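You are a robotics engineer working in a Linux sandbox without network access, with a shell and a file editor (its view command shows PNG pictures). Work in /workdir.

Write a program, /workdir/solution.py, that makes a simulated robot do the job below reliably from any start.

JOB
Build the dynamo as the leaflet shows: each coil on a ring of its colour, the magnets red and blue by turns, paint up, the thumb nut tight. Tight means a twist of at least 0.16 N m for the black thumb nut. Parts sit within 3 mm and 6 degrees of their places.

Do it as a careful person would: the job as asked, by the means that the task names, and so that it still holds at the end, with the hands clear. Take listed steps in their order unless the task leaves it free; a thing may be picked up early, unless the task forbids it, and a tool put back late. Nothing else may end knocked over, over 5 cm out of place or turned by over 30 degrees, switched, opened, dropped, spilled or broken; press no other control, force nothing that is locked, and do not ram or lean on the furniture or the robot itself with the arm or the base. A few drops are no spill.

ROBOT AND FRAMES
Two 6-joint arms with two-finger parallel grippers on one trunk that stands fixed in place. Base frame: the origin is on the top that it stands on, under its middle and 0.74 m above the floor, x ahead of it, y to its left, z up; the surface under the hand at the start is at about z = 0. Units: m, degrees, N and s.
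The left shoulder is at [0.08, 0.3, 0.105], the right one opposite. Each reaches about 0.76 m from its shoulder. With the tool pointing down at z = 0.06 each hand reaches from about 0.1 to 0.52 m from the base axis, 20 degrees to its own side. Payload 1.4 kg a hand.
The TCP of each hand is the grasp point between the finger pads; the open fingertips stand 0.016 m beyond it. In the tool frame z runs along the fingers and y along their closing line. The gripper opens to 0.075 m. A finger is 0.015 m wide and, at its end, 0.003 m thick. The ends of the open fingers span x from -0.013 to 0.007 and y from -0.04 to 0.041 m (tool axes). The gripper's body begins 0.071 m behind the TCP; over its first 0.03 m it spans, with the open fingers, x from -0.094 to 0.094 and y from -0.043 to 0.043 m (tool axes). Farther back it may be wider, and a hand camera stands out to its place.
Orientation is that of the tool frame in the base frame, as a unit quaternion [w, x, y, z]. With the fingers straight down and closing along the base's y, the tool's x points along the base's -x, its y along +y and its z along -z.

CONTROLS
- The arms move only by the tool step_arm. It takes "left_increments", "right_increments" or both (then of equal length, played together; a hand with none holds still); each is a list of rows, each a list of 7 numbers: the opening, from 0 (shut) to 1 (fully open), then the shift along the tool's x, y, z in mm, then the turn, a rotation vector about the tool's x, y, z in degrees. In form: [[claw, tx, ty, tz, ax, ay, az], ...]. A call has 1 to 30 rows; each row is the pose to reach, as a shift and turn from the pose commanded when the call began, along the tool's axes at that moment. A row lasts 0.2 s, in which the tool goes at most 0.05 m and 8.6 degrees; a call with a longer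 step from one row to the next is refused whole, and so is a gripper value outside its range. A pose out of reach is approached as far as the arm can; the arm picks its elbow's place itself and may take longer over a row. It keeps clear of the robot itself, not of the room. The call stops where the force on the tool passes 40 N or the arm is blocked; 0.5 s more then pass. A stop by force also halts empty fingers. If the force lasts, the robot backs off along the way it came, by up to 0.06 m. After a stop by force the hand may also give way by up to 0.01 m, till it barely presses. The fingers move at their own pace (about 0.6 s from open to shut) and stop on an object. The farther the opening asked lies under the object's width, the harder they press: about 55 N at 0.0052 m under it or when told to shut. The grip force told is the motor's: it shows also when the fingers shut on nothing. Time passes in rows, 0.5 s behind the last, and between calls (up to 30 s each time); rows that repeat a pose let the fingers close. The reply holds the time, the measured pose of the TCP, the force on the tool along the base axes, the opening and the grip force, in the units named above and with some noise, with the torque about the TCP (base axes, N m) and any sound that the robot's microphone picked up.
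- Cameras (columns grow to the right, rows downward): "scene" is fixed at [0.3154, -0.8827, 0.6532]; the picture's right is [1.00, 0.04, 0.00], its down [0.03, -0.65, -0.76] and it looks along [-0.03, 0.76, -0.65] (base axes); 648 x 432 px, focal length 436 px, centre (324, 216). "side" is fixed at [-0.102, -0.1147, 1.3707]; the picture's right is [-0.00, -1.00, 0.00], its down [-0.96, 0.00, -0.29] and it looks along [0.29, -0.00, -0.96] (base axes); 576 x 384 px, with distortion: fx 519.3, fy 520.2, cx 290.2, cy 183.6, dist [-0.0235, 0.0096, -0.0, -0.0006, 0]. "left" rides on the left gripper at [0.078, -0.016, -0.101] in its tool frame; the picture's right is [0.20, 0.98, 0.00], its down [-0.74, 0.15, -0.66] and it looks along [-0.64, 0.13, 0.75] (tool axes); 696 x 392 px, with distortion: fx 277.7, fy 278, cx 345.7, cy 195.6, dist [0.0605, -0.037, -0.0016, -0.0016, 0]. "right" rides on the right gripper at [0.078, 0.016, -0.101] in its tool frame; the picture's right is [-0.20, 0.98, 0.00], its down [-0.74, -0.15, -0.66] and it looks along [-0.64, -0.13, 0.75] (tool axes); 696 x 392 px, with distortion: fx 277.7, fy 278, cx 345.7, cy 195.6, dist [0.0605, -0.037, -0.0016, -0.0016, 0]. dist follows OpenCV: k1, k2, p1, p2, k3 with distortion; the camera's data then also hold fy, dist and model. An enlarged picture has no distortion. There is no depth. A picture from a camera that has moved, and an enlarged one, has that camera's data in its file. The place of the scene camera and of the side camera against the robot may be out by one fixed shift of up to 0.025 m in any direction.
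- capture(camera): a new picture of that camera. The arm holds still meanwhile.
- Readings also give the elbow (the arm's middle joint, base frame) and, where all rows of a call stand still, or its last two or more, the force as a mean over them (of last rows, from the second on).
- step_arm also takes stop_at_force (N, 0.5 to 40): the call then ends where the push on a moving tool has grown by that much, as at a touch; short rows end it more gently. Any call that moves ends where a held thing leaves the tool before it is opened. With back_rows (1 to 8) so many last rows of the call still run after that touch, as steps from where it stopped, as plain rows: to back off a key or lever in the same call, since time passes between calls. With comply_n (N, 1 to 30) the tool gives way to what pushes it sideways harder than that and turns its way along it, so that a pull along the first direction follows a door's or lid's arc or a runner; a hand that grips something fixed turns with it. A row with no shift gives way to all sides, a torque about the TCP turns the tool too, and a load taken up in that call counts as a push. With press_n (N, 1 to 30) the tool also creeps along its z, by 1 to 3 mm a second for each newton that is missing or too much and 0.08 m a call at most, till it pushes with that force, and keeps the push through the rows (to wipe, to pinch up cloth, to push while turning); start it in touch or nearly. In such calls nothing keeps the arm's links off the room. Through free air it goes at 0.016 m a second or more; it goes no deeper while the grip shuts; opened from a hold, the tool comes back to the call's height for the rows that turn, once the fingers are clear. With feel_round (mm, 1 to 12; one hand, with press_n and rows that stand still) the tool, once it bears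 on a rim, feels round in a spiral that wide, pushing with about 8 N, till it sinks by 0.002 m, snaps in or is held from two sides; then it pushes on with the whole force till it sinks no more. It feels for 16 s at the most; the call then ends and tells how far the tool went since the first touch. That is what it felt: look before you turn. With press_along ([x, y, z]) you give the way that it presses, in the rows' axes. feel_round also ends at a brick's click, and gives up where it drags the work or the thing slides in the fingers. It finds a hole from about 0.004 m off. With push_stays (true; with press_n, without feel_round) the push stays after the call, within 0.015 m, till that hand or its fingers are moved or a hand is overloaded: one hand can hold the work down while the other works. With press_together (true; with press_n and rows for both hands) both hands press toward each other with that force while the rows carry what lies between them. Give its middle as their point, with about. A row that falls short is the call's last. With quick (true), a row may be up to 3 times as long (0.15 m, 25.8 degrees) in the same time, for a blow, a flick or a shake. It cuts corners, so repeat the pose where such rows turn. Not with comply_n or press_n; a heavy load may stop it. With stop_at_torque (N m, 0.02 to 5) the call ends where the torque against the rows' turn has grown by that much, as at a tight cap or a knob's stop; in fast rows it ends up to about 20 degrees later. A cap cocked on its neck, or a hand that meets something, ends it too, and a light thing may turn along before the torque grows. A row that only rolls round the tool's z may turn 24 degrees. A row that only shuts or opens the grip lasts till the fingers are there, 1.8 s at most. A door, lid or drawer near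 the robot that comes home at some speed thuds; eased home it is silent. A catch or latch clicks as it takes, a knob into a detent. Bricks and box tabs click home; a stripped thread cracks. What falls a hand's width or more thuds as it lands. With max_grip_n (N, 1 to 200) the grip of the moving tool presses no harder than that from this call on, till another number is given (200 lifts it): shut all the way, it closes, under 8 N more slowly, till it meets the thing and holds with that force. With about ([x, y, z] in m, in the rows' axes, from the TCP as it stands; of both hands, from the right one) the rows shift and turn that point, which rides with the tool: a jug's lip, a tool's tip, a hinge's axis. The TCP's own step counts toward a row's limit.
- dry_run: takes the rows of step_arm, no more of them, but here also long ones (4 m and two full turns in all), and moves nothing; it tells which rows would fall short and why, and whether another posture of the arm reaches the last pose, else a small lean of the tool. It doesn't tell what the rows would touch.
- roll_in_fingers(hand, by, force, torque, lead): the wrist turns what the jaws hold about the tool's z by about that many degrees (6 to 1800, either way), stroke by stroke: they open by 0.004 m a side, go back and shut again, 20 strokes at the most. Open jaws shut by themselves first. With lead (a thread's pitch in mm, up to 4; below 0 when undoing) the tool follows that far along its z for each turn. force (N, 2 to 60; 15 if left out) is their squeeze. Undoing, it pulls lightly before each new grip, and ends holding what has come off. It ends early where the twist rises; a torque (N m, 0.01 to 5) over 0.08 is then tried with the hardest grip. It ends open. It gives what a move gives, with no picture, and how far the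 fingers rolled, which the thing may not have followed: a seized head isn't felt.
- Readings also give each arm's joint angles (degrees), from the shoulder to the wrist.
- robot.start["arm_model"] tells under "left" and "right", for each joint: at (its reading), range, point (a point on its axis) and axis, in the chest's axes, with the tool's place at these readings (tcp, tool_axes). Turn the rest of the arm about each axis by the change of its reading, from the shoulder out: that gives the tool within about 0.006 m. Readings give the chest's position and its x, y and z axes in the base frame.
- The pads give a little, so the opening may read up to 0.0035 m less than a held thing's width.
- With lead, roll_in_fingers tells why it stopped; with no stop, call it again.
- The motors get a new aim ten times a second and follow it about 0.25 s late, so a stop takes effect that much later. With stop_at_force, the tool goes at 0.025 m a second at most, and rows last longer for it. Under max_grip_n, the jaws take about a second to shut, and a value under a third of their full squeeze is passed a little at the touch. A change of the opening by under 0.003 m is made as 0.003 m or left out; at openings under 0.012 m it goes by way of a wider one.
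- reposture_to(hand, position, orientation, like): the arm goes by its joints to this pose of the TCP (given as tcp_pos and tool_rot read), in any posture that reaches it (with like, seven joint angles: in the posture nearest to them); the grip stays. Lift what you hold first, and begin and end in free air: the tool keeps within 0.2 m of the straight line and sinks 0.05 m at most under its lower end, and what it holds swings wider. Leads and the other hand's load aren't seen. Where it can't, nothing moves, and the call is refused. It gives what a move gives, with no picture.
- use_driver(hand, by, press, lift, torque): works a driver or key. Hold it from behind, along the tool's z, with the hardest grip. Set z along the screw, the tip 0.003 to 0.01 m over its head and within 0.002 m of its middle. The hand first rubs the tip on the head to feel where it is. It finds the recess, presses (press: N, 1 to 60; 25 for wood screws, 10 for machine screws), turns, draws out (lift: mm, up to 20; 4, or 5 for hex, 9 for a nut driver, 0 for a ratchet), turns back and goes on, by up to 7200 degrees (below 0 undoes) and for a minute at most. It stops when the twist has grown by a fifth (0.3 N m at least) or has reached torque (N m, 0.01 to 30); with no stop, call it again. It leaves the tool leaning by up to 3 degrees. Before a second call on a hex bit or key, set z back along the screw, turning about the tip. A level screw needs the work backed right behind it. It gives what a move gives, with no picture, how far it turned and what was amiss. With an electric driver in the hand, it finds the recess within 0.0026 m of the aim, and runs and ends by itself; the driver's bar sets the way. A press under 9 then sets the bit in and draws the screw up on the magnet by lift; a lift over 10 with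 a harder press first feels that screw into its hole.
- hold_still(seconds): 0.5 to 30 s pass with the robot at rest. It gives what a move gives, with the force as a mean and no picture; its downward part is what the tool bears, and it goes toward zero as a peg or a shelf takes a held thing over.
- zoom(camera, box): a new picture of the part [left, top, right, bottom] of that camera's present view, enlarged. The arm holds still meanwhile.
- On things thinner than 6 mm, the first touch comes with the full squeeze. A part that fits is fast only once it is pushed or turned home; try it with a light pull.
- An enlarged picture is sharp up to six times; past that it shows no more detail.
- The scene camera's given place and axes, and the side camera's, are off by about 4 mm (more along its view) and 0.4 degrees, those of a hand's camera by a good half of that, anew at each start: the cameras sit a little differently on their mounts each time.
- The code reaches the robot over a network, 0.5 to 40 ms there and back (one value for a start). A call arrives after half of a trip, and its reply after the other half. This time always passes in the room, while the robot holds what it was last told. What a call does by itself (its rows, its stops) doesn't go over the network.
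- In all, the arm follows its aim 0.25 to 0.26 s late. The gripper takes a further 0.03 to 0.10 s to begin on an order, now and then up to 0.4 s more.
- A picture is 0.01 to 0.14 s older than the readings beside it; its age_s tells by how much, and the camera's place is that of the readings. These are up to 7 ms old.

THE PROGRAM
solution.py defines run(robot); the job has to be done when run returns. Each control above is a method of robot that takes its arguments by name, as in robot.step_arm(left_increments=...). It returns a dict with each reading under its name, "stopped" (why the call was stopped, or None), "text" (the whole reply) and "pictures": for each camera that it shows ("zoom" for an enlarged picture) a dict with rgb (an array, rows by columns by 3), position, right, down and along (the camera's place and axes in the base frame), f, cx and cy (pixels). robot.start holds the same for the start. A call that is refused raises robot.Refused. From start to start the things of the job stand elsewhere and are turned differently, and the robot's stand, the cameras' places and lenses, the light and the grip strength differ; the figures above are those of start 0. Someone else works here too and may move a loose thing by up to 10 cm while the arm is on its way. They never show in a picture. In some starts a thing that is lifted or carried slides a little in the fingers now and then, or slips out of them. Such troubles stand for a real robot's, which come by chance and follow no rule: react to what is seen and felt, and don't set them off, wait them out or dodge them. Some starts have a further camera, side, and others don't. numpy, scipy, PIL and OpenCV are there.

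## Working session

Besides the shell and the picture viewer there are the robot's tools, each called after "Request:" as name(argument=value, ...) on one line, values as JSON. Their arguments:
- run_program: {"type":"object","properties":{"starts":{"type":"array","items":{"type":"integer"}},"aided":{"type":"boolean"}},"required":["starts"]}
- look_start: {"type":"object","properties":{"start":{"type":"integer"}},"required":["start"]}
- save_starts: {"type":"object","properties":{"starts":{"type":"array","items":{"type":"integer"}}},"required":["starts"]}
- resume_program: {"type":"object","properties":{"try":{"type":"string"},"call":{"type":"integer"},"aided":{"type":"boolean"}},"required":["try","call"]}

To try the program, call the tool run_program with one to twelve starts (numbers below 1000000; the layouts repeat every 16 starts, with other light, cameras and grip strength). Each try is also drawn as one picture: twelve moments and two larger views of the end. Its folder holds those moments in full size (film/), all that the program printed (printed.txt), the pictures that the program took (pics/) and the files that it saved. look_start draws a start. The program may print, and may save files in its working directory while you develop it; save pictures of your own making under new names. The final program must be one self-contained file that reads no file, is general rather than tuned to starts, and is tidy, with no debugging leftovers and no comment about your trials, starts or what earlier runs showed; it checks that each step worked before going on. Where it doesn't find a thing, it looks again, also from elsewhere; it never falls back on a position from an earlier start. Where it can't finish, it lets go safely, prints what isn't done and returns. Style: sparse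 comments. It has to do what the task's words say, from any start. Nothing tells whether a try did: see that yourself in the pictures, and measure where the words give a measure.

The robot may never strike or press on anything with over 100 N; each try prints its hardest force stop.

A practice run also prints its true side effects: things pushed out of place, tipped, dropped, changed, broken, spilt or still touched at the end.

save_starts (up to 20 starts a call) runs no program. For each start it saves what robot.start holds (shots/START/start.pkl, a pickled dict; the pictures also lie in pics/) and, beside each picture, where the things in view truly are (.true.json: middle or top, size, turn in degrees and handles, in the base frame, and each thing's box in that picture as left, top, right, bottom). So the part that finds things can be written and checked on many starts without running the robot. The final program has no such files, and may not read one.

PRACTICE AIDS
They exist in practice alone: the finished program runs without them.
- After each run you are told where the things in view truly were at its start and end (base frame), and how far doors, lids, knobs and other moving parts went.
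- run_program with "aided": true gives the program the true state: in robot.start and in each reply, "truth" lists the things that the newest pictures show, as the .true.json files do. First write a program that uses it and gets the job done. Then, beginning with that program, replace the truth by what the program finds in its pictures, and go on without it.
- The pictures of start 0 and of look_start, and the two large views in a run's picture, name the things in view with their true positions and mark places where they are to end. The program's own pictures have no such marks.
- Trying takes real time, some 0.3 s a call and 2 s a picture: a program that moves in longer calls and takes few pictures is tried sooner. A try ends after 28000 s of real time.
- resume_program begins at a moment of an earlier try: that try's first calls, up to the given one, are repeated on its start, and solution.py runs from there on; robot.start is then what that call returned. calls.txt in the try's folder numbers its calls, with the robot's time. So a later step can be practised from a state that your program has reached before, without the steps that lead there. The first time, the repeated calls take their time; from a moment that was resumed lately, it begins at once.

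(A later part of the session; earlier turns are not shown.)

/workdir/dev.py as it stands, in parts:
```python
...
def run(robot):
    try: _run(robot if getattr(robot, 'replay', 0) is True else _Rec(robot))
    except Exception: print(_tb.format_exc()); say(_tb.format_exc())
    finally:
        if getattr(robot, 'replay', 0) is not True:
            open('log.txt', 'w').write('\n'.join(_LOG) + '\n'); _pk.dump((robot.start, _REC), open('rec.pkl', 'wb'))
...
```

Request:
run_program(starts=[0,6,7])

```text
start 0: the program ran to its end; ended at 95 s after 89 calls; force stops 0; side effects: dyn coil3 is still touched; picture: runs/007_start0/film.png
truly, at the start (base frame, m): yellow coil middle [0.455, 0.011, 0.009], turned -109.0 degrees; green coil middle [0.138, 0.037, 0.009], turned -83.0 degrees; white coil middle [0.326, 0.027, 0.009], turned -138.0 degrees; yellow coil middle [0.25, 0.015, 0.009], turned -117.0 degrees; green coil middle [0.329, 0.281, 0.009], turned 31.0 degrees; white coil middle [0.318, 0.163, 0.009], turned -109.0 degrees; brass shaft sleeve middle [0.438, 0.072, 0.012], turned 59.0 degrees; rotor bearing middle [0.45, -0.062, 0.005], turned 171.0 degrees; magnet rotor middle [0.407, -0.324, 0.013], turned -93.0 degrees; rotor bearing middle [0.384, 0.144, 0.005], turned 4.0 degrees; red rotor magnet middle [0.289, -0.238, 0.008], turned -66.0 degrees; blue rotor magnet middle [0.265, -0.305, 0.008], turned -143.0 degrees; red rotor magnet middle [0.178, -0.18, 0.008], turned 11.0 degrees; blue rotor magnet middle [0.278, -0.402, 0.008], turned 86.0 degrees; black thumb nut middle [0.311, -0.54, 0.008], turned -101.0 degrees; stator plate middle [0.303, -0.11, 0.037], turned -90.0 degrees
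truly, at the end (base frame, m): yellow coil middle [0.455, 0.011, 0.009], turned -109.0 degrees; green coil middle [0.358, -0.11, 0.021], turned -131.0 degrees; white coil middle [0.33, -0.063, 0.021], turned -118.0 degrees; yellow coil middle [0.251, 0.015, 0.01], turned -117.0 degrees; green coil middle [0.329, 0.281, 0.009], turned 31.0 degrees; white coil middle [0.318, 0.163, 0.009], turned -109.0 degrees; brass shaft sleeve middle [0.438, 0.072, 0.012], turned 59.0 degrees; rotor bearing middle [0.45, -0.062, 0.005], turned 171.0 degrees; magnet rotor middle [0.407, -0.324, 0.013], turned -93.0 degrees; rotor bearing middle [0.384, 0.144, 0.005], turned 4.0 degrees; red rotor magnet middle [0.289, -0.238, 0.008], turned -66.0 degrees; blue rotor magnet middle [0.265, -0.305, 0.008], turned -143.0 degrees; red rotor magnet middle [0.178, -0.18, 0.008], turned 11.0 degrees; blue rotor magnet middle [0.278, -0.402, 0.008], turned 86.0 degrees; black thumb nut middle [0.311, -0.54, 0.008], turned -101.0 degrees; stator plate middle [0.303, -0.11, 0.037], turned -90.0 degrees
Traceback (most recent call last):
  File "solution.py", line 1247, in run
    try: _run(robot if getattr(robot, 'replay', 0) is True else _Rec(robot))
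         ~~~~^^^^^^^^^^^^^^^^^^^^^^^^^^^^^^^^^^^^^^^^^^^^^^^^^^^^^^^^^^^^^^^
  File "solution.py", line 1218, in run
    Job(robot).build()
    ~~~~~~~~~~~~~~~~^^
  File "solution.py", line 1207, in build
    self.mount(COILS[vote.argmax()], Seat(self.stator, peg + UP * PLATE_TOP, PEG_TOP, 0.8))
    ~~~~~~~~~~^^^^^^^^^^^^^^^^^^^^^^^^^^^^^^^^^^^^^^^^^^^^^^^^^^^^^^^^^^^^^^^^^^^^^^^^^^^^^
  File "solution.py", line 1270, in g
    try: r = f(self, *a, **k)
             ~^^^^^^^^^^^^^^^
  File "solution.py", line 1192, in mount
    self.pick(arm, part, lean, roll)
    ~~~~~~~~~^^^^^^^^^^^^^^^^^^^^^^^
  File "solution.py", line 1270, in g
    try: r = f(self, *a, **k)
             ~^^^^^^^^^^^^^^^
  File "solution.py", line 1097, in pick
    self.look_in_hand(arm)
    ~~~~~~~~~~~~~~~~~^^^^^
  File "solution.py", line 1270, in g
    try: r = f(self, *a, **k)
             ~^^^^^^^^^^^^^^^
  File "solution.py", line 1069, in look_in_hand
    raise Trouble(f'the {part.kind} has shifted in the fingers')
<run_path>.Trouble: the yellow has shifted in the fingers

start 6: the program ran to its end; ended at 43 s after 30 calls; force stops 0; side effects: none; picture: runs/007_start6/film.png
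truly, at the start (base frame, m): yellow coil middle [0.362, 0.138, 0.009], turned -156.0 degrees; green coil middle [0.3, 0.117, 0.009], turned -69.0 degrees; white coil middle [0.432, 0.192, 0.009], turned -55.0 degrees; yellow coil middle [0.35, 0.296, 0.009], turned -28.0 degrees; green coil middle [0.332, 0.22, 0.009], turned 175.0 degrees; white coil middle [0.21, 0.163, 0.009], turned 65.0 degrees; brass shaft sleeve middle [0.465, 0.0, 0.012], turned 116.0 degrees; rotor bearing middle [0.497, 0.332, 0.005], turned 99.0 degrees; magnet rotor middle [0.418, -0.241, 0.013], turned -91.0 degrees; rotor bearing middle [0.283, 0.342, 0.005], turned 26.0 degrees; red rotor magnet middle [0.121, -0.041, 0.008], turned -83.0 degrees; blue rotor magnet middle [0.279, -0.152, 0.008], turned -60.0 degrees; red rotor magnet middle [0.213, -0.206, 0.008], turned 44.0 degrees; blue rotor magnet middle [0.259, -0.358, 0.008], turned 123.0 degrees; black thumb nut middle [0.333, -0.359, 0.008], turned 107.0 degrees; stator plate middle [0.303, -0.01, 0.037], turned -90.0 degrees
truly, at the end (base frame, m): yellow coil middle [0.362, 0.138, 0.009], turned -156.0 degrees; green coil middle [0.259, 0.2, 0.009], turned -68.0 degrees; white coil middle [0.432, 0.192, 0.009], turned -55.0 degrees; yellow coil middle [0.35, 0.296, 0.009], turned -28.0 degrees; green coil middle [0.332, 0.22, 0.009], turned 175.0 degrees; white coil middle [0.21, 0.163, 0.009], turned 65.0 degrees; brass shaft sleeve middle [0.465, 0.0, 0.012], turned 116.0 degrees; magnet rotor middle [0.418, -0.241, 0.013], turned -91.0 degrees; rotor bearing middle [0.283, 0.342, 0.005], turned 26.0 degrees; red rotor magnet middle [0.121, -0.041, 0.008], turned -83.0 degrees; blue rotor magnet middle [0.279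, -0.152, 0.008], turned -60.0 degrees; red rotor magnet middle [0.213, -0.206, 0.008], turned 44.0 degrees; blue rotor magnet middle [0.259, -0.358, 0.008], turned 123.0 degrees; black thumb nut middle [0.333, -0.359, 0.008], turned 107.0 degrees; stator plate middle [0.303, -0.01, 0.037], turned -90.0 degrees; dynamo leaflet middle [0.619, 0.035, 0.133], turned -89.0 degrees
Traceback (most recent call last):
  File "solution.py", line 1247, in run
    try: _run(robot if getattr(robot, 'replay', 0) is True else _Rec(robot))
         ~~~~^^^^^^^^^^^^^^^^^^^^^^^^^^^^^^^^^^^^^^^^^^^^^^^^^^^^^^^^^^^^^^^
  File "solution.py", line 1218, in run
    Job(robot).build()
    ~~~~~~~~~~~~~~~~^^
  File "solution.py", line 1207, in build
    self.mount(COILS[vote.argmax()], Seat(self.stator, peg + UP * PLATE_TOP, PEG_TOP, 0.8))
    ~~~~~~~~~~^^^^^^^^^^^^^^^^^^^^^^^^^^^^^^^^^^^^^^^^^^^^^^^^^^^^^^^^^^^^^^^^^^^^^^^^^^^^^
  File "solution.py", line 1270, in g
    try: r = f(self, *a, **k)
             ~^^^^^^^^^^^^^^^
  File "solution.py", line 1192, in mount
    self.pick(arm, part, lean, roll)
    ~~~~~~~~~^^^^^^^^^^^^^^^^^^^^^^^
  File "solution.py", line 1270, in g
    try: r = f(self, *a, **k)
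             ~^^^^^^^^^^^^^^^
  File "solution.py", line 1085, in pick
    raise Trouble(f'the {part.kind} is not where it was')
<run_path>.Trouble: the green is not where it was

start 7: the program ran to its end; ended at 141 s after 131 calls; force stops 0; side effects: none; picture: runs/007_start7/film.png
truly, at the start (base frame, m): yellow coil middle [0.206, 0.108, 0.009], turned -78.0 degrees; green coil middle [0.147, 0.115, 0.009], turned -177.0 degrees; white coil middle [0.358, 0.076, 0.009], turned -93.0 degrees; yellow coil middle [0.242, 0.248, 0.009], turned -100.0 degrees; green coil middle [0.203, 0.344, 0.009], turned 82.0 degrees; white coil middle [0.36, 0.195, 0.009], turned -66.0 degrees; brass shaft sleeve middle [0.421, 0.009, 0.012], turned -79.0 degrees; rotor bearing middle [0.41, -0.07, 0.005], turned 77.0 degrees; magnet rotor middle [0.331, -0.282, 0.013], turned 1.0 degrees; rotor bearing middle [0.273, 0.123, 0.005], turned -62.0 degrees; red rotor magnet middle [0.065, -0.155, 0.008], turned 12.0 degrees; blue rotor magnet middle [0.181, -0.318, 0.008], turned 68.0 degrees; red rotor magnet middle [0.139, -0.192, 0.008], turned 32.0 degrees; blue rotor magnet middle [0.206, -0.391, 0.008], turned -107.0 degrees; black thumb nut middle [0.296, -0.408, 0.008], turned 65.0 degrees; stator plate middle [0.253, -0.06, 0.037], turned -90.0 degrees
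truly, at the end (base frame, m): yellow coil middle [0.226, -0.013, 0.021], turned -78.0 degrees; green coil middle [0.307, -0.06, 0.021], turned 149.0 degrees; white coil middle [0.281, -0.013, 0.021], turned -70.0 degrees; yellow coil middle [0.257, 0.176, 0.009], turned -92.0 degrees; green coil middle [0.199, -0.06, 0.021], turned -5.0 degrees; white coil middle [0.346, 0.115, 0.009], turned -107.0 degrees; brass shaft sleeve middle [0.421, 0.009, 0.012], turned -79.0 degrees; rotor bearing middle [0.41, -0.07, 0.005], turned 77.0 degrees; magnet rotor middle [0.331, -0.282, 0.013], turned 1.0 degrees; rotor bearing middle [0.273, 0.123, 0.005], turned -62.0 degrees; red rotor magnet middle [0.065, -0.155, 0.008], turned 12.0 degrees; blue rotor magnet middle [0.181, -0.318, 0.008], turned 68.0 degrees; red rotor magnet middle [0.139, -0.192, 0.008], turned 32.0 degrees; blue rotor magnet middle [0.206, -0.391, 0.008], turned -107.0 degrees; black thumb nut middle [0.296, -0.408, 0.008], turned 65.0 degrees; stator plate middle [0.253, -0.06, 0.037], turned -90.0 degrees
Traceback (most recent call last):
  File "solution.py", line 1247, in run
    try: _run(robot if getattr(robot, 'replay', 0) is True else _Rec(robot))
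         ~~~~^^^^^^^^^^^^^^^^^^^^^^^^^^^^^^^^^^^^^^^^^^^^^^^^^^^^^^^^^^^^^^^
  File "solution.py", line 1218, in run
    Job(robot).build()
    ~~~~~~~~~~~~~~~~^^
  File "solution.py", line 1207, in build
    self.mount(COILS[vote.argmax()], Seat(self.stator, peg + UP * PLATE_TOP, PEG_TOP, 0.8))
    ~~~~~~~~~~^^^^^^^^^^^^^^^^^^^^^^^^^^^^^^^^^^^^^^^^^^^^^^^^^^^^^^^^^^^^^^^^^^^^^^^^^^^^^
  File "solution.py", line 1270, in g
    try: r = f(self, *a, **k)
             ~^^^^^^^^^^^^^^^
  File "solution.py", line 1193, in mount
    target = self.line_up(arm, part, seat, lean)
  File "solution.py", line 1270, in g
    try: r = f(self, *a, **k)
             ~^^^^^^^^^^^^^^^
  File "solution.py", line 1155, in line_up
    self.travel(arm, carrying(arm, part, tool, raised(target, height + 5)))
    ~~~~~~~~~~~^^^^^^^^^^^^^^^^^^^^^^^^^^^^^^^^^^^^^^^^^^^^^^^^^^^^^^^^^^^^
  File "solution.py", line 906, in travel
    self.move(arm, goal)
    ~~~~~~~~~^^^^^^^^^^^
  File "solution.py", line 935, in move
    raise Trouble(f'the {arm.name} arm was stopped: {arm.stopped}')
<run_path>.Trouble: the left arm was stopped: stopped in row 6 (left hand): the held thing left the tool; the commanded pose is now the measured one
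```

```bash
cd /workdir && sed -i 's/except Exception: print(_tb.format_exc());/except Exception as e: print("CRASH", repr(e));/; s/if not l.startswith((.left_., .right_., .chest., .clock.))/if not l.startswith(("left_", "right_", "chest", "clock", "left joints", "right joints"))/' dev.py && sed -e 's/right joints allow.*//; s/left joints allow.*//; s/  */ /g' runs/007_start7/log.txt | cut -c1-250 | awk 'NR>14' | head -120
```

```text
[24] step l 20 [ 1. 294.84 99.04 15.8 0. 0. 130.55] -> [230.6 -6.8 136.1] F [-2.3 3. -0.2] w 74.6 t 31.3 
[26] step l 11 [ 1. -1.09 -1.3 0.93 0.51 -0.87 60.16] -> [230.7 -8.1 134.5] F [-1.7 3.8 -1.5] w 74.6 t 34.5 
[28] << survey = None yellow@[207.5 120.3 0. ] 0.7
 yellow@[235. 255.3 0. ] 0.8
 green@[147. 122.7 0. ] 0.8
 green@[192.4 349.7 0. ] 1.0
 white@[354.5 88.9 0. ] 0.7
 white@[353.7 206.3 0. ] 1.0
 sleeve@[427. 25.3 0. ] 0.8
 bearing@[270. 132.3 -0. ] 0.7
 bearing@[412.1 -53.1 -0. ] 1.0
 rotor@[ 343.7 -276.4 0. ] 1.0
 red@[ 150.1 -190.5 -0. ] 1.0
 red@[ 75.2 -152.9 0. ] 1.1
 blue@[ 193.9 -315.7 0. ] 0.8
 blue@[ 221.6 -391.3 -0. ] 1.2
 nut@[ 311.8 -405.3 0. ] 1.1 [] [2000. 688. 688. 688. 688. 688. 688. 688. 488. 488. 488. 488. 480. 480. 480. 552. 664. 2000. 656. 656. 656. 2000. 2000.] [array([ 1.74, 0.77, -0.97, -2.65, 0.15, 3.37]), array([ 1.74, -0.38, 1.01, 0.84, -0.76, 2.17])] 
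[28] >> mount green seat(stator,[54. 0. 12.])
[28] >> plan green@[147. 122.7 0. ] seat(stator,[54. 0. 12.])
[30] << plan = (right, 0, 0.00)
[30] >> pick right green@[147. 122.7 0. ] 0 0.00
[32] step l 16 [ 1. 305.21 -3.27 -22.47 -1.67 -1.1 -104.62] -> [304.9 288.1 151.1] F [ 2.1 -0.5 1.4] w 74.6 t 45.2 
[33] step r 17 [ 0.65 173.26 428.72 110.99 4.21 0.59 -88.39] -> [157.7 106.1 54.7] F [-0.2 -4.8 -0.5] w 48.7 t 49.3 
[34] << close_look right green@[147.3 124.7 1.8] = True fit([146.62 124.23 4.97] tilt [0.75 0.75] yaw 0.0 q 0.99 n 148)
[35] step r 4 [ 0.65 -1.85 -0.6 24. 0.06 0.47 0.21] -> [158. 107.3 31.7] F [-0.4 -0.8 0.4] w 48.7 t 50.8 
[36] step r 1 [ 0.65 0.11 -0.36 2.56 0.07 -0.43 0.04] -> [157.5 106.6 26.7] F [1.8 6.7 4.4] w 48.7 t 51.5 
[37] step r 1 [ 0.65 -0.41 -0.7 -2.48 0.01 -0.18 0.04] -> [158. 106.8 27.5] F [-0.1 -2.3 -1.3] w 48.7 t 52.2 
[38] step r 1 [0. 0. 0. 0. 0. 0. 0.] {'max_grip_n': 30.0} -> [159.4 107.5 28.9] F [0. 3. 1.3] w 34.3 t 53.6 
[39] << look_in_hand right = None fit([148.11 125.17 2.58] tilt [0.33 0.75] yaw -0.1 q 0.95 n 173) local [ 0.17 0.24 19. ] [-0.05 -0.67]
[39] >> line_up right green@[148.1 125.2 2.6] seat(stator,[54. 0. 12.]) 0
[40] step r 9 [ 0. 147.34 -179.55 -33.09 -0.63 0.18 33.3 ] -> [310.1 -67.4 66.4] F [2.1 2.1 0.6] w 34.3 t 56.2 
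[41] << look_in_hand right = None fit([312.92 -47.36 41.93] tilt [-0.5 0.27] yaw -33.5 q 0.94 n 173) local [ 0.34 0.27 18.87] [-0.28 -0.68]
[42] << sight right stator@[261.6 -48.3 0. ] = [261.16 -48.15 -0.82] tilt [0.2 0.24] yaw 1.5 fit([259.63 -47.73 -1.72] tilt [0.19 0.49] yaw 1.6 q 0.82 n 273) held [314.26 -47.84 43.06] tilt [-0.48 0.01] yaw -33.6
[43] step r 5 [ 0. -1.67 -0.14 7.09 -0.64 -0.36 0. ] -> [311.8 -68.1 60.9] F [-1.1 -1.3 -1.2] w 34.3 t 58.1 
[44] << sight right stator@[261.6 -48.4 0. ] = [261.23 -48.13 -0.4 ] tilt [0.18 0.14] yaw 1.5 fit([260.6 -47.71 -0.77] tilt [0.24 0.26] yaw 1.6 q 0.81 n 259) held [316.63 -48.8 38.13] tilt [-0.04 -0.14] yaw -33.5
[45] step r 5 [ 0. -0.67 2.16 1.6 -0.35 0.02 0. ] -> [311.2 -66.5 58.6] F [-0.4 -0.1 0. ] w 34.3 t 59.9 
[46] << sight right stator@[261.6 -48.4 0. ] = [261.38 -48.38 -0.21] tilt [0.16 0.05] yaw 1.6 fit([261.14 -48.14 -0.34] tilt [0.21 0.1 ] yaw 1.6 q 0.84 n 256) held [316.21 -47.27 36.09] tilt [ 0.31 -0.25] yaw -33.3
[47] step r 5 [ 0. 0.23 0.73 -0.73 -0.12 0.31 -0. ] -> [311.3 -65.5 59.1] F [-1.4 -1.4 -0.6] w 34.3 t 61.7 
[48] << sight right stator@[261.6 -48.4 0. ] = [261.48 -48.27 -0.15] tilt [0.06 0.17] yaw 1.5 fit([261.13 -48.25 -0.36] tilt [0.06 0.27] yaw 1.5 q 0.83 n 255) held [316.5 -46.23 36.88] tilt [ 0.47 -0.15] yaw -33.5
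[49] step r 5 [ 0. 0.89 0.25 0.09 0.04 0.52 -0. ] -> [310.3 -65.8 59.4] F [-3. -3.5 -1. ] w 34.3 t 63.4 
[50] << sight right stator@[261.6 -48.4 0. ] = [261.55 -48.35 -0.12] tilt [0.02 0.09] yaw 1.6 fit([261.34 -48.39 -0.29] tilt [0.01 0.14] yaw 1.6 q 0.81 n 263) held [315.44 -46.71 37.22] tilt [0.08 0.37] yaw -33.4
[50] << line_up = [315.54 -46.87 11.8 ] tilt [0.02 0.09] yaw 1.6
[50] >> push_in right green@[315.4 -46.7 37.2] [315.54 -46.87 11.8 ] tilt [0.02 0.09] yaw 1.6 0.00
[51] step r 8 [ 0. -1.13 -0.34 28.3 0.26 -0.14 -0. ] {'stop_at_force': 14} -> [310.2 -65.4 34. ] F [3.8 2.6 7.2] w 34.3 t 65.8 
[52] step r 1 [0.61 0. 0. 0. 0. 0. 0. ] -> [308.8 -66.1 32.2] F [0. 1.2 1.3] w 46.3 t 66.7 
[53] step r 4 [ 0.61 1.24 -0.03 -31.81 0. 0. -0. ] -> [309. -66.3 61.5] F [ 0.8 -0.8 -1.5] w 46.3 t 68.0 
[54] << sight right stator@[261.6 -48.3 0. ] = [261.69 -48.58 0.41] tilt [0.02 0.1 ] yaw 1.6 fit([261.73 -48.84 0.75] tilt [0.03 0.12] yaw 1.5 q 0.87 n 254)
[55] << seated right green@[315.6 -46.9 12. ] seat(stator,[54. 0. 12.]) = True fit([315.96 -46.95 12.53] tilt [-0. 0.3] yaw -33.5 q 0.96 n 127)
[55] << mount = green@[315.6 -46.9 12. ]
[55] >> mount white seat(stator,[27. 47. 12.])
[55] >> plan white@[354.5 88.9 0. ] seat(stator,[27. 47. 12.])
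[55] << plan = (left, 0, 40.00)
[55] >> pick left white@[354.5 88.9 0. ] 0 40.00
[56] step r 11 [ 0.61 238.15 -166.99 -78.25 -3.5 -0.32 56.98] -> [ 269.5 -350.4 150.6] F [-0.6 0.4 -0.8] w 46.3 t 71.3 
[57] step l 9 [ 0.65 -43.08 -215.43 109.27 0.7 0.62 35.14] -> [349.4 70.5 46.8] F [ 2.1 -1.3 1.3] w 48.7 t 73.8 
[58] << close_look left white@[358.6 92.4 -0.3] = True fit([359.09 92.36 -0.6 ] tilt [ 0.28 -0. ] yaw -0.0 q 1.00 n 146)
[59] step l 4 [ 0.65 -2.6 6.86 25.1 -0.01 -0.21 0.07] -> [356.3 74.2 23.2] F [ 0.5 -0.5 0.9] w 48.7 t 75.3 
[60] step l 1 [ 0.65 0.45 -0.45 3.03 -0.01 0.16 0.43] -> [355.3 73.9 19.8] F [ 1.3 -0.4 1.3] w 48.7 t 76.0 
[61] step l 1 [0. 0. 0. 0. 0. 0. 0.] {'max_grip_n': 30.0} -> [356. 73.2 19.5] F [-1.9 1.9 -0.2] w 35.0 t 77.4 
[62] << look_in_hand left = None fit([358.56 91.86 0.67] tilt [ 0.5 -0. ] yaw 0.1 q 1.00 n 176) local [ 0.51 -0.02 18.38] [-0.3 -0.35]
[62] >> line_up left white@[358.6 91.9 0.7] seat(stator,[27. 47. 12.]) 0
[63] step l 6 [ 0. 7.98 -118.58 -40.77 0.62 -0.03 -22.86] -> [279.1 -16.8 59.6] F [ 1. -1.4 -1.9] w 35.0 t 79.3 
[64] << look_in_hand left = None fit([286.04 0.19 40.09] tilt [0.15 0.08] yaw 22.5 q 1.00 n 176) local [ 0.57 -0.02 18.33] [-0.35 -0.37]
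[65] << sight left stator@[261.9 -48.8 0. ] = [261.35 -48.79 0.27] tilt [ 0.13 -0.04] yaw 1.7 fit([259.2 -48.25 0.23] tilt [0.26 0.02] yaw 1.8 q 1.00 n 293) held [288.28 -0.33 40.05] tilt [0.02 0.03] yaw 22.3
[66] step l 5 [ 0. 1.19 -1.23 2.69 -0.12 -0.04 0. ] -> [277.4 -17.9 57.1] F [-0.2 -0.6 -1.5] w 35.0 t 81.2 
[67] << sight left stator@[261.7 -48.7 0. ] = [261.78 -48.4 0.16] tilt [ 0.09 -0.05] yaw 1.7 fit([262.3 -48.02 0.19] tilt [ 0.15 -0.07] yaw 1.7 q 1.00 n 298) held [286.16 -1.83 37.46] tilt [-0.03 0.04] yaw 22.6
[68] step l 5 [ 0. -1.04 1.07 0.2 -0.14 -0.07 0. ] -> [278.8 -17.8 57.6] F [-1.2 1.1 -0.3] w 35.0 t 82.9 
[69] << sight left stator@[261.7 -48.7 0. ] = [261.72 -48.57 0.11] tilt [ 0.06 -0.01] yaw 1.6 fit([261.89 -48.35 0.16] tilt [ 0.09 -0.02] yaw 1.7 q 1.00 n 294) held [287.44 -1.94 37.87] tilt [-0.19 -0.06] yaw 22.6
[70] step l 5 [ 0. 0.19 0.76 0.71 -0.24 0.09 -0. ] -> [278.9 -16.7 56.9] F [-0.3 0.3 -2. ] w 35.0 t 84.6 
[71] << sight left stator@[261.7 -48.7 0. ] = [261.63 -48.76 0.15] tilt [0.09 0. ] yaw 1.6 fit([261.53 -48.63 0.22] tilt [0.12 0.01] yaw 1.7 q 1.00 n 291) held [287.68 -0.85 37.12] tilt [ 0.11 -0.21] yaw 22.7
[71] << line_up = [287.28 -1.26 12.22] tilt [0.09 0. ] yaw 1.6
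[71] >> push_in left white@[287.7 -0.8 37.1] [287.28 -1.26 12.22] tilt [0.09 0. ] yaw 1.6 0.00
[72] step l 8 [ 0. 0.63 0.15 27.94 0.06 0.2 -0. ] {'stop_at_force': 14} -> [279. -16.4 31.8] F [ 0.5 -0.8 4.5] w 35.0 t 86.9 
[73] step l 1 [0.61 0. 0. 0. 0. 0. 0. ] -> [278.5 -16.8 32.3] F [ 0.5 -0.7 -0.1] w 46.1 t 88.3 
[74] step l 4 [ 0.61 -0.17 -0.72 -32.04 -0. -0. 0. ] -> [279.5 -16.9 59.5] F [ 0. 1.1 -2.1] w 46.1 t 89.6 
[75] << sight left stator@[261.7 -48.8 0. ] = [261.47 -48.87 0.27] tilt [0.01 0.06] yaw 1.6 fit([261.02 -49.01 0.56] tilt [-0.02 0.1 ] yaw 1.6 q 0.97 n 312)
[76] << seated left white@[287.5 -1.3 12. ] seat(stator,[27. 47. 12.]) = True fit([287.82 -0.67 12.85] tilt [ 0.02 -0.03] yaw 22.8 q 1.00 n 139)
[76] << mount = white@[287.5 -1.3 12. ]
[76] >> mount yellow seat(stator,[-27. 47. 12.])
[76] >> plan yellow@[207.5 120.3 0. ] seat(stator,[-27. 47. 12.])
[76] << plan = (left, 0, 10.00)
[76] >> pick left yellow@[207.5 120.3 0. ] 0 10.00
[77] step l 8 [ 0.65 103.14 104.98 8.7 -0.13 0.05 37.57] -> [201.9 109.2 48.8] F [ 2.5 -1.3 0.3] w 49.2 t 92.2 
[78] << close_look left yellow@[207.8 116.8 -0.1] = True fit([207.33 117.27 -0.46] tilt [-0.03 -0.08] yaw -0.0 q 1.00 n 145)
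[79] step l 4 [ 0.65 -2.72 -3.43 26.66 0.14 -0.01 0.21] -> [201.5 104.1 22.8] F [-0.6 0. 1. ] w 49.2 t 93.8 
[80] step l 1 [ 0.65 0.41 -0.08 2.06 0.14 -0.02 -0.51] -> [201.2 105.3 20.6] F [-0.2 -0.5 0.7] w 49.2 t 94.5 
[81] step l 1 [ 0.65 -0.75 -0.64 -0.11 -0.12 -0.02 -0.15] -> [200.8 104. 19.7] F [ 2.7 -1.1 -0.4] w 49.2 t 95.2 
[82] step l 1 [0. 0. 0. 0. 0. 0. 0.] {'max_grip_n': 30.0} -> [201.3 103.3 19.9] F [-0.7 0.4 -0.2] w 34.8 t 96.5 
[83] << look_in_hand left = None fit([207.14 116.71 -0.07] tilt [0.14 0.01] yaw -0.1 q 1.00 n 173) local [ 1.31 -0.04 19.1 ] [-0.2 -0.14]
[83] >> line_up left yellow@[207.1 116.7 -0.1] seat(stator,[-27. 47. 12.]) 0
[84] step l 6 [ 0. -106.22 -61.93 -39.2 0.24 0. -0.45] -> [222.1 -18.3 62.4] F [-1.6 4.3 -0.6] w 34.8 t 98.5 
[85] << look_in_hand left = None fit([233.43 -4.33 42.23] tilt [-0.31 -0.15] yaw 0.1 q 0.90 n 174) local [ 1.42 -0.09 18.94] [-0.28 -0.11]
[86] << sight left stator@[261.7 -48.9 0. ] = [261.64 -49.19 -0.13] tilt [0.04 0. ] yaw 1.6 fit([261.73 -50.17 -0.29] tilt [-0. 0.01] yaw 1.4 q 1.00 n 263) held [233.2 -3.47 42.41] tilt [-0.27 -0.15] yaw 0.3
[87] step l 5 [ 0. 0.09 0.4 5.56 -0.09 0.33 -0. ] -> [221.3 -17.8 57.2] F [ 0.5 -0.3 1.3] w 34.8 t 100.3 
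[88] << sight left stator@[261.8 -49. 0. ] = [262.55 -48.79 -0.09] tilt [-0.06 -0.05] yaw 1.6 fit([263.83 -48.45 0.08] tilt [-0.1 -0.16] yaw 1.8 q 1.00 n 238) held [231.21 -3.1 37.19] tilt [0.23 0.13] yaw 0.8
[89] step l 5 [ 0. -1.72 2.49 0.31 0.05 -0.34 0. ] -> [224.2 -16.8 55.4] F [ 0. -2.7 -0.4] w 34.8 t 102.1 
[90] << sight left stator@[261.8 -49. 0. ] = [262.15 -49.03 0.08] tilt [-0.1 -0.03] yaw 1.5 fit([262.7 -49.34 0.53] tilt [-0.21 -0.11] yaw 1.5 q 1.00 n 256) held [233.54 -1.8 35.06] tilt [0.18 0.16] yaw 0.9
[91] step l 5 [ 0. -0.99 -0.54 -1.94 0.06 -0.33 0. ] -> [224.9 -18.3 57.4] F [-1. 0. -1.6] w 34.8 t 103.8 
[92] << sight left stator@[261.8 -49. 0. ] = [261.81 -48.81 0.06] tilt [-0.05 -0.01] yaw 1.6 fit([261.83 -48.67 0.12] tilt [-0.05 -0.01] yaw 1.6 q 1.00 n 259) held [234.38 -3.54 36.94] tilt [-0.16 -0.07] yaw 0.7
[93] step l 5 [ 0. 1.09 -0.12 -0.08 -0.03 0.13 -0. ] -> [224.3 -17.4 57.6] F [-0.9 1.1 -1.1] w 34.8 t 105.6 
[94] << sight left stator@[261.8 -49. 0. ] = [261.87 -48.85 -0.09] tilt [-0.04 0.04] yaw 1.6 fit([261.85 -48.63 -0.28] tilt [-0.01 0.08] yaw 1.6 q 1.00 n 258) held [233.73 -2.84 37.3 ] tilt [-0.14 0. ] yaw 0.7
[94] << line_up = [233.61 -2.84 11.9 ] tilt [-0.04 0.04] yaw 1.6
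[94] >> push_in left yellow@[233.7 -2.8 37.3] [233.61 -2.84 11.9 ] tilt [-0.04 0.04] yaw 1.6 0.00
[95] step l 8 [ 0. 0.65 0.41 28.47 -0.04 0.1 -0. ] {'stop_at_force': 14} -> [223.4 -16.7 32.8] F [ 0.3 -1.1 4.1] w 34.8 t 107.9 
[96] step l 1 [0.61 0. 0. 0. 0. 0. 0. ] -> [223.2 -16.8 33.2] F [-0.3 0.4 -0.5] w 45.8 t 109.2 
[97] step l 4 [ 0.61 -0.61 -0.61 -32.04 0. 0. 0. ] -> [225.1 -16.9 59.5] F [-1.2 -0.3 -1.6] w 45.8 t 110.6 
[98] << sight left stator@[261.9 -49. 0. ] = [261.63 -49.03 0.05] tilt [-0.04 -0. ] yaw 1.5 fit([261.24 -49.22 0.13] tilt [-0.06 0.01] yaw 1.4 q 0.99 n 268)
[99] << seated left yellow@[233.6 -3. 12. ] seat(stator,[-27. 47. 12.]) = True fit([232.97 -1.77 12.82] tilt [-0.01 -0.03] yaw 0.7 q 1.00 n 139)
[99] << mount = yellow@[233.6 -3. 12. ]
[99] >> mount green seat(stator,[-54. 0. 12.])
[99] >> plan green@[192.4 349.7 0. ] seat(stator,[-54. 0. 12.])
[102] << plan = (left, 0, -50.00)
[102] >> pick left green@[192.4 349.7 0. ] 0 -50.00
[104] step l 13 [ 0.65 287.84 216.58 0.09 -2.04 -0.16 -20.29] -> [202.9 342.4 51.1] F [1.7 0.8 0.2] w 49.0 t 114.3 
[105] << close_look left green@[193.7 352.4 -0.5] = True fit([192.51 352.04 -1.53] tilt [0.39 0.75] yaw 0.0 q 1.00 n 145)
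[106] step l 5 [ 0.65 4.2 0.36 29.88 0.42 0.03 -0.48] -> [198.9 345.2 21.9] F [-0.3 -1.3 0.9] w 49.0 t 116.2 
[107] step l 1 [ 0.65 -1.42 0.24 2.32 -0.04 0.03 0.22] -> [200.2 344.8 18.8] F [0.3 0.1 1.3] w 49.0 t 117.0 
[108] step l 1 [ 0.65 -0.17 -0.01 -0.81 -0.21 -0.16 -0.11] -> [200.3 344.7 19. ] F [2. 0.5 0.2] w 49.0 t 117.7 
[109] step l 1 [0. 0. 0. 0. 0. 0. 0.] {'max_grip_n': 30.0} -> [200.2 344.3 18.8] F [-0.2 -0.3 0.7] w 34.8 t 119.0 
[110] << look_in_hand left = None fit([193.54 351.96 -0.45] tilt [0.6 0.79] yaw -0.1 q 0.98 n 175) local [ 0.04 -0.1 19.18] [-0.98 -0.06]
```

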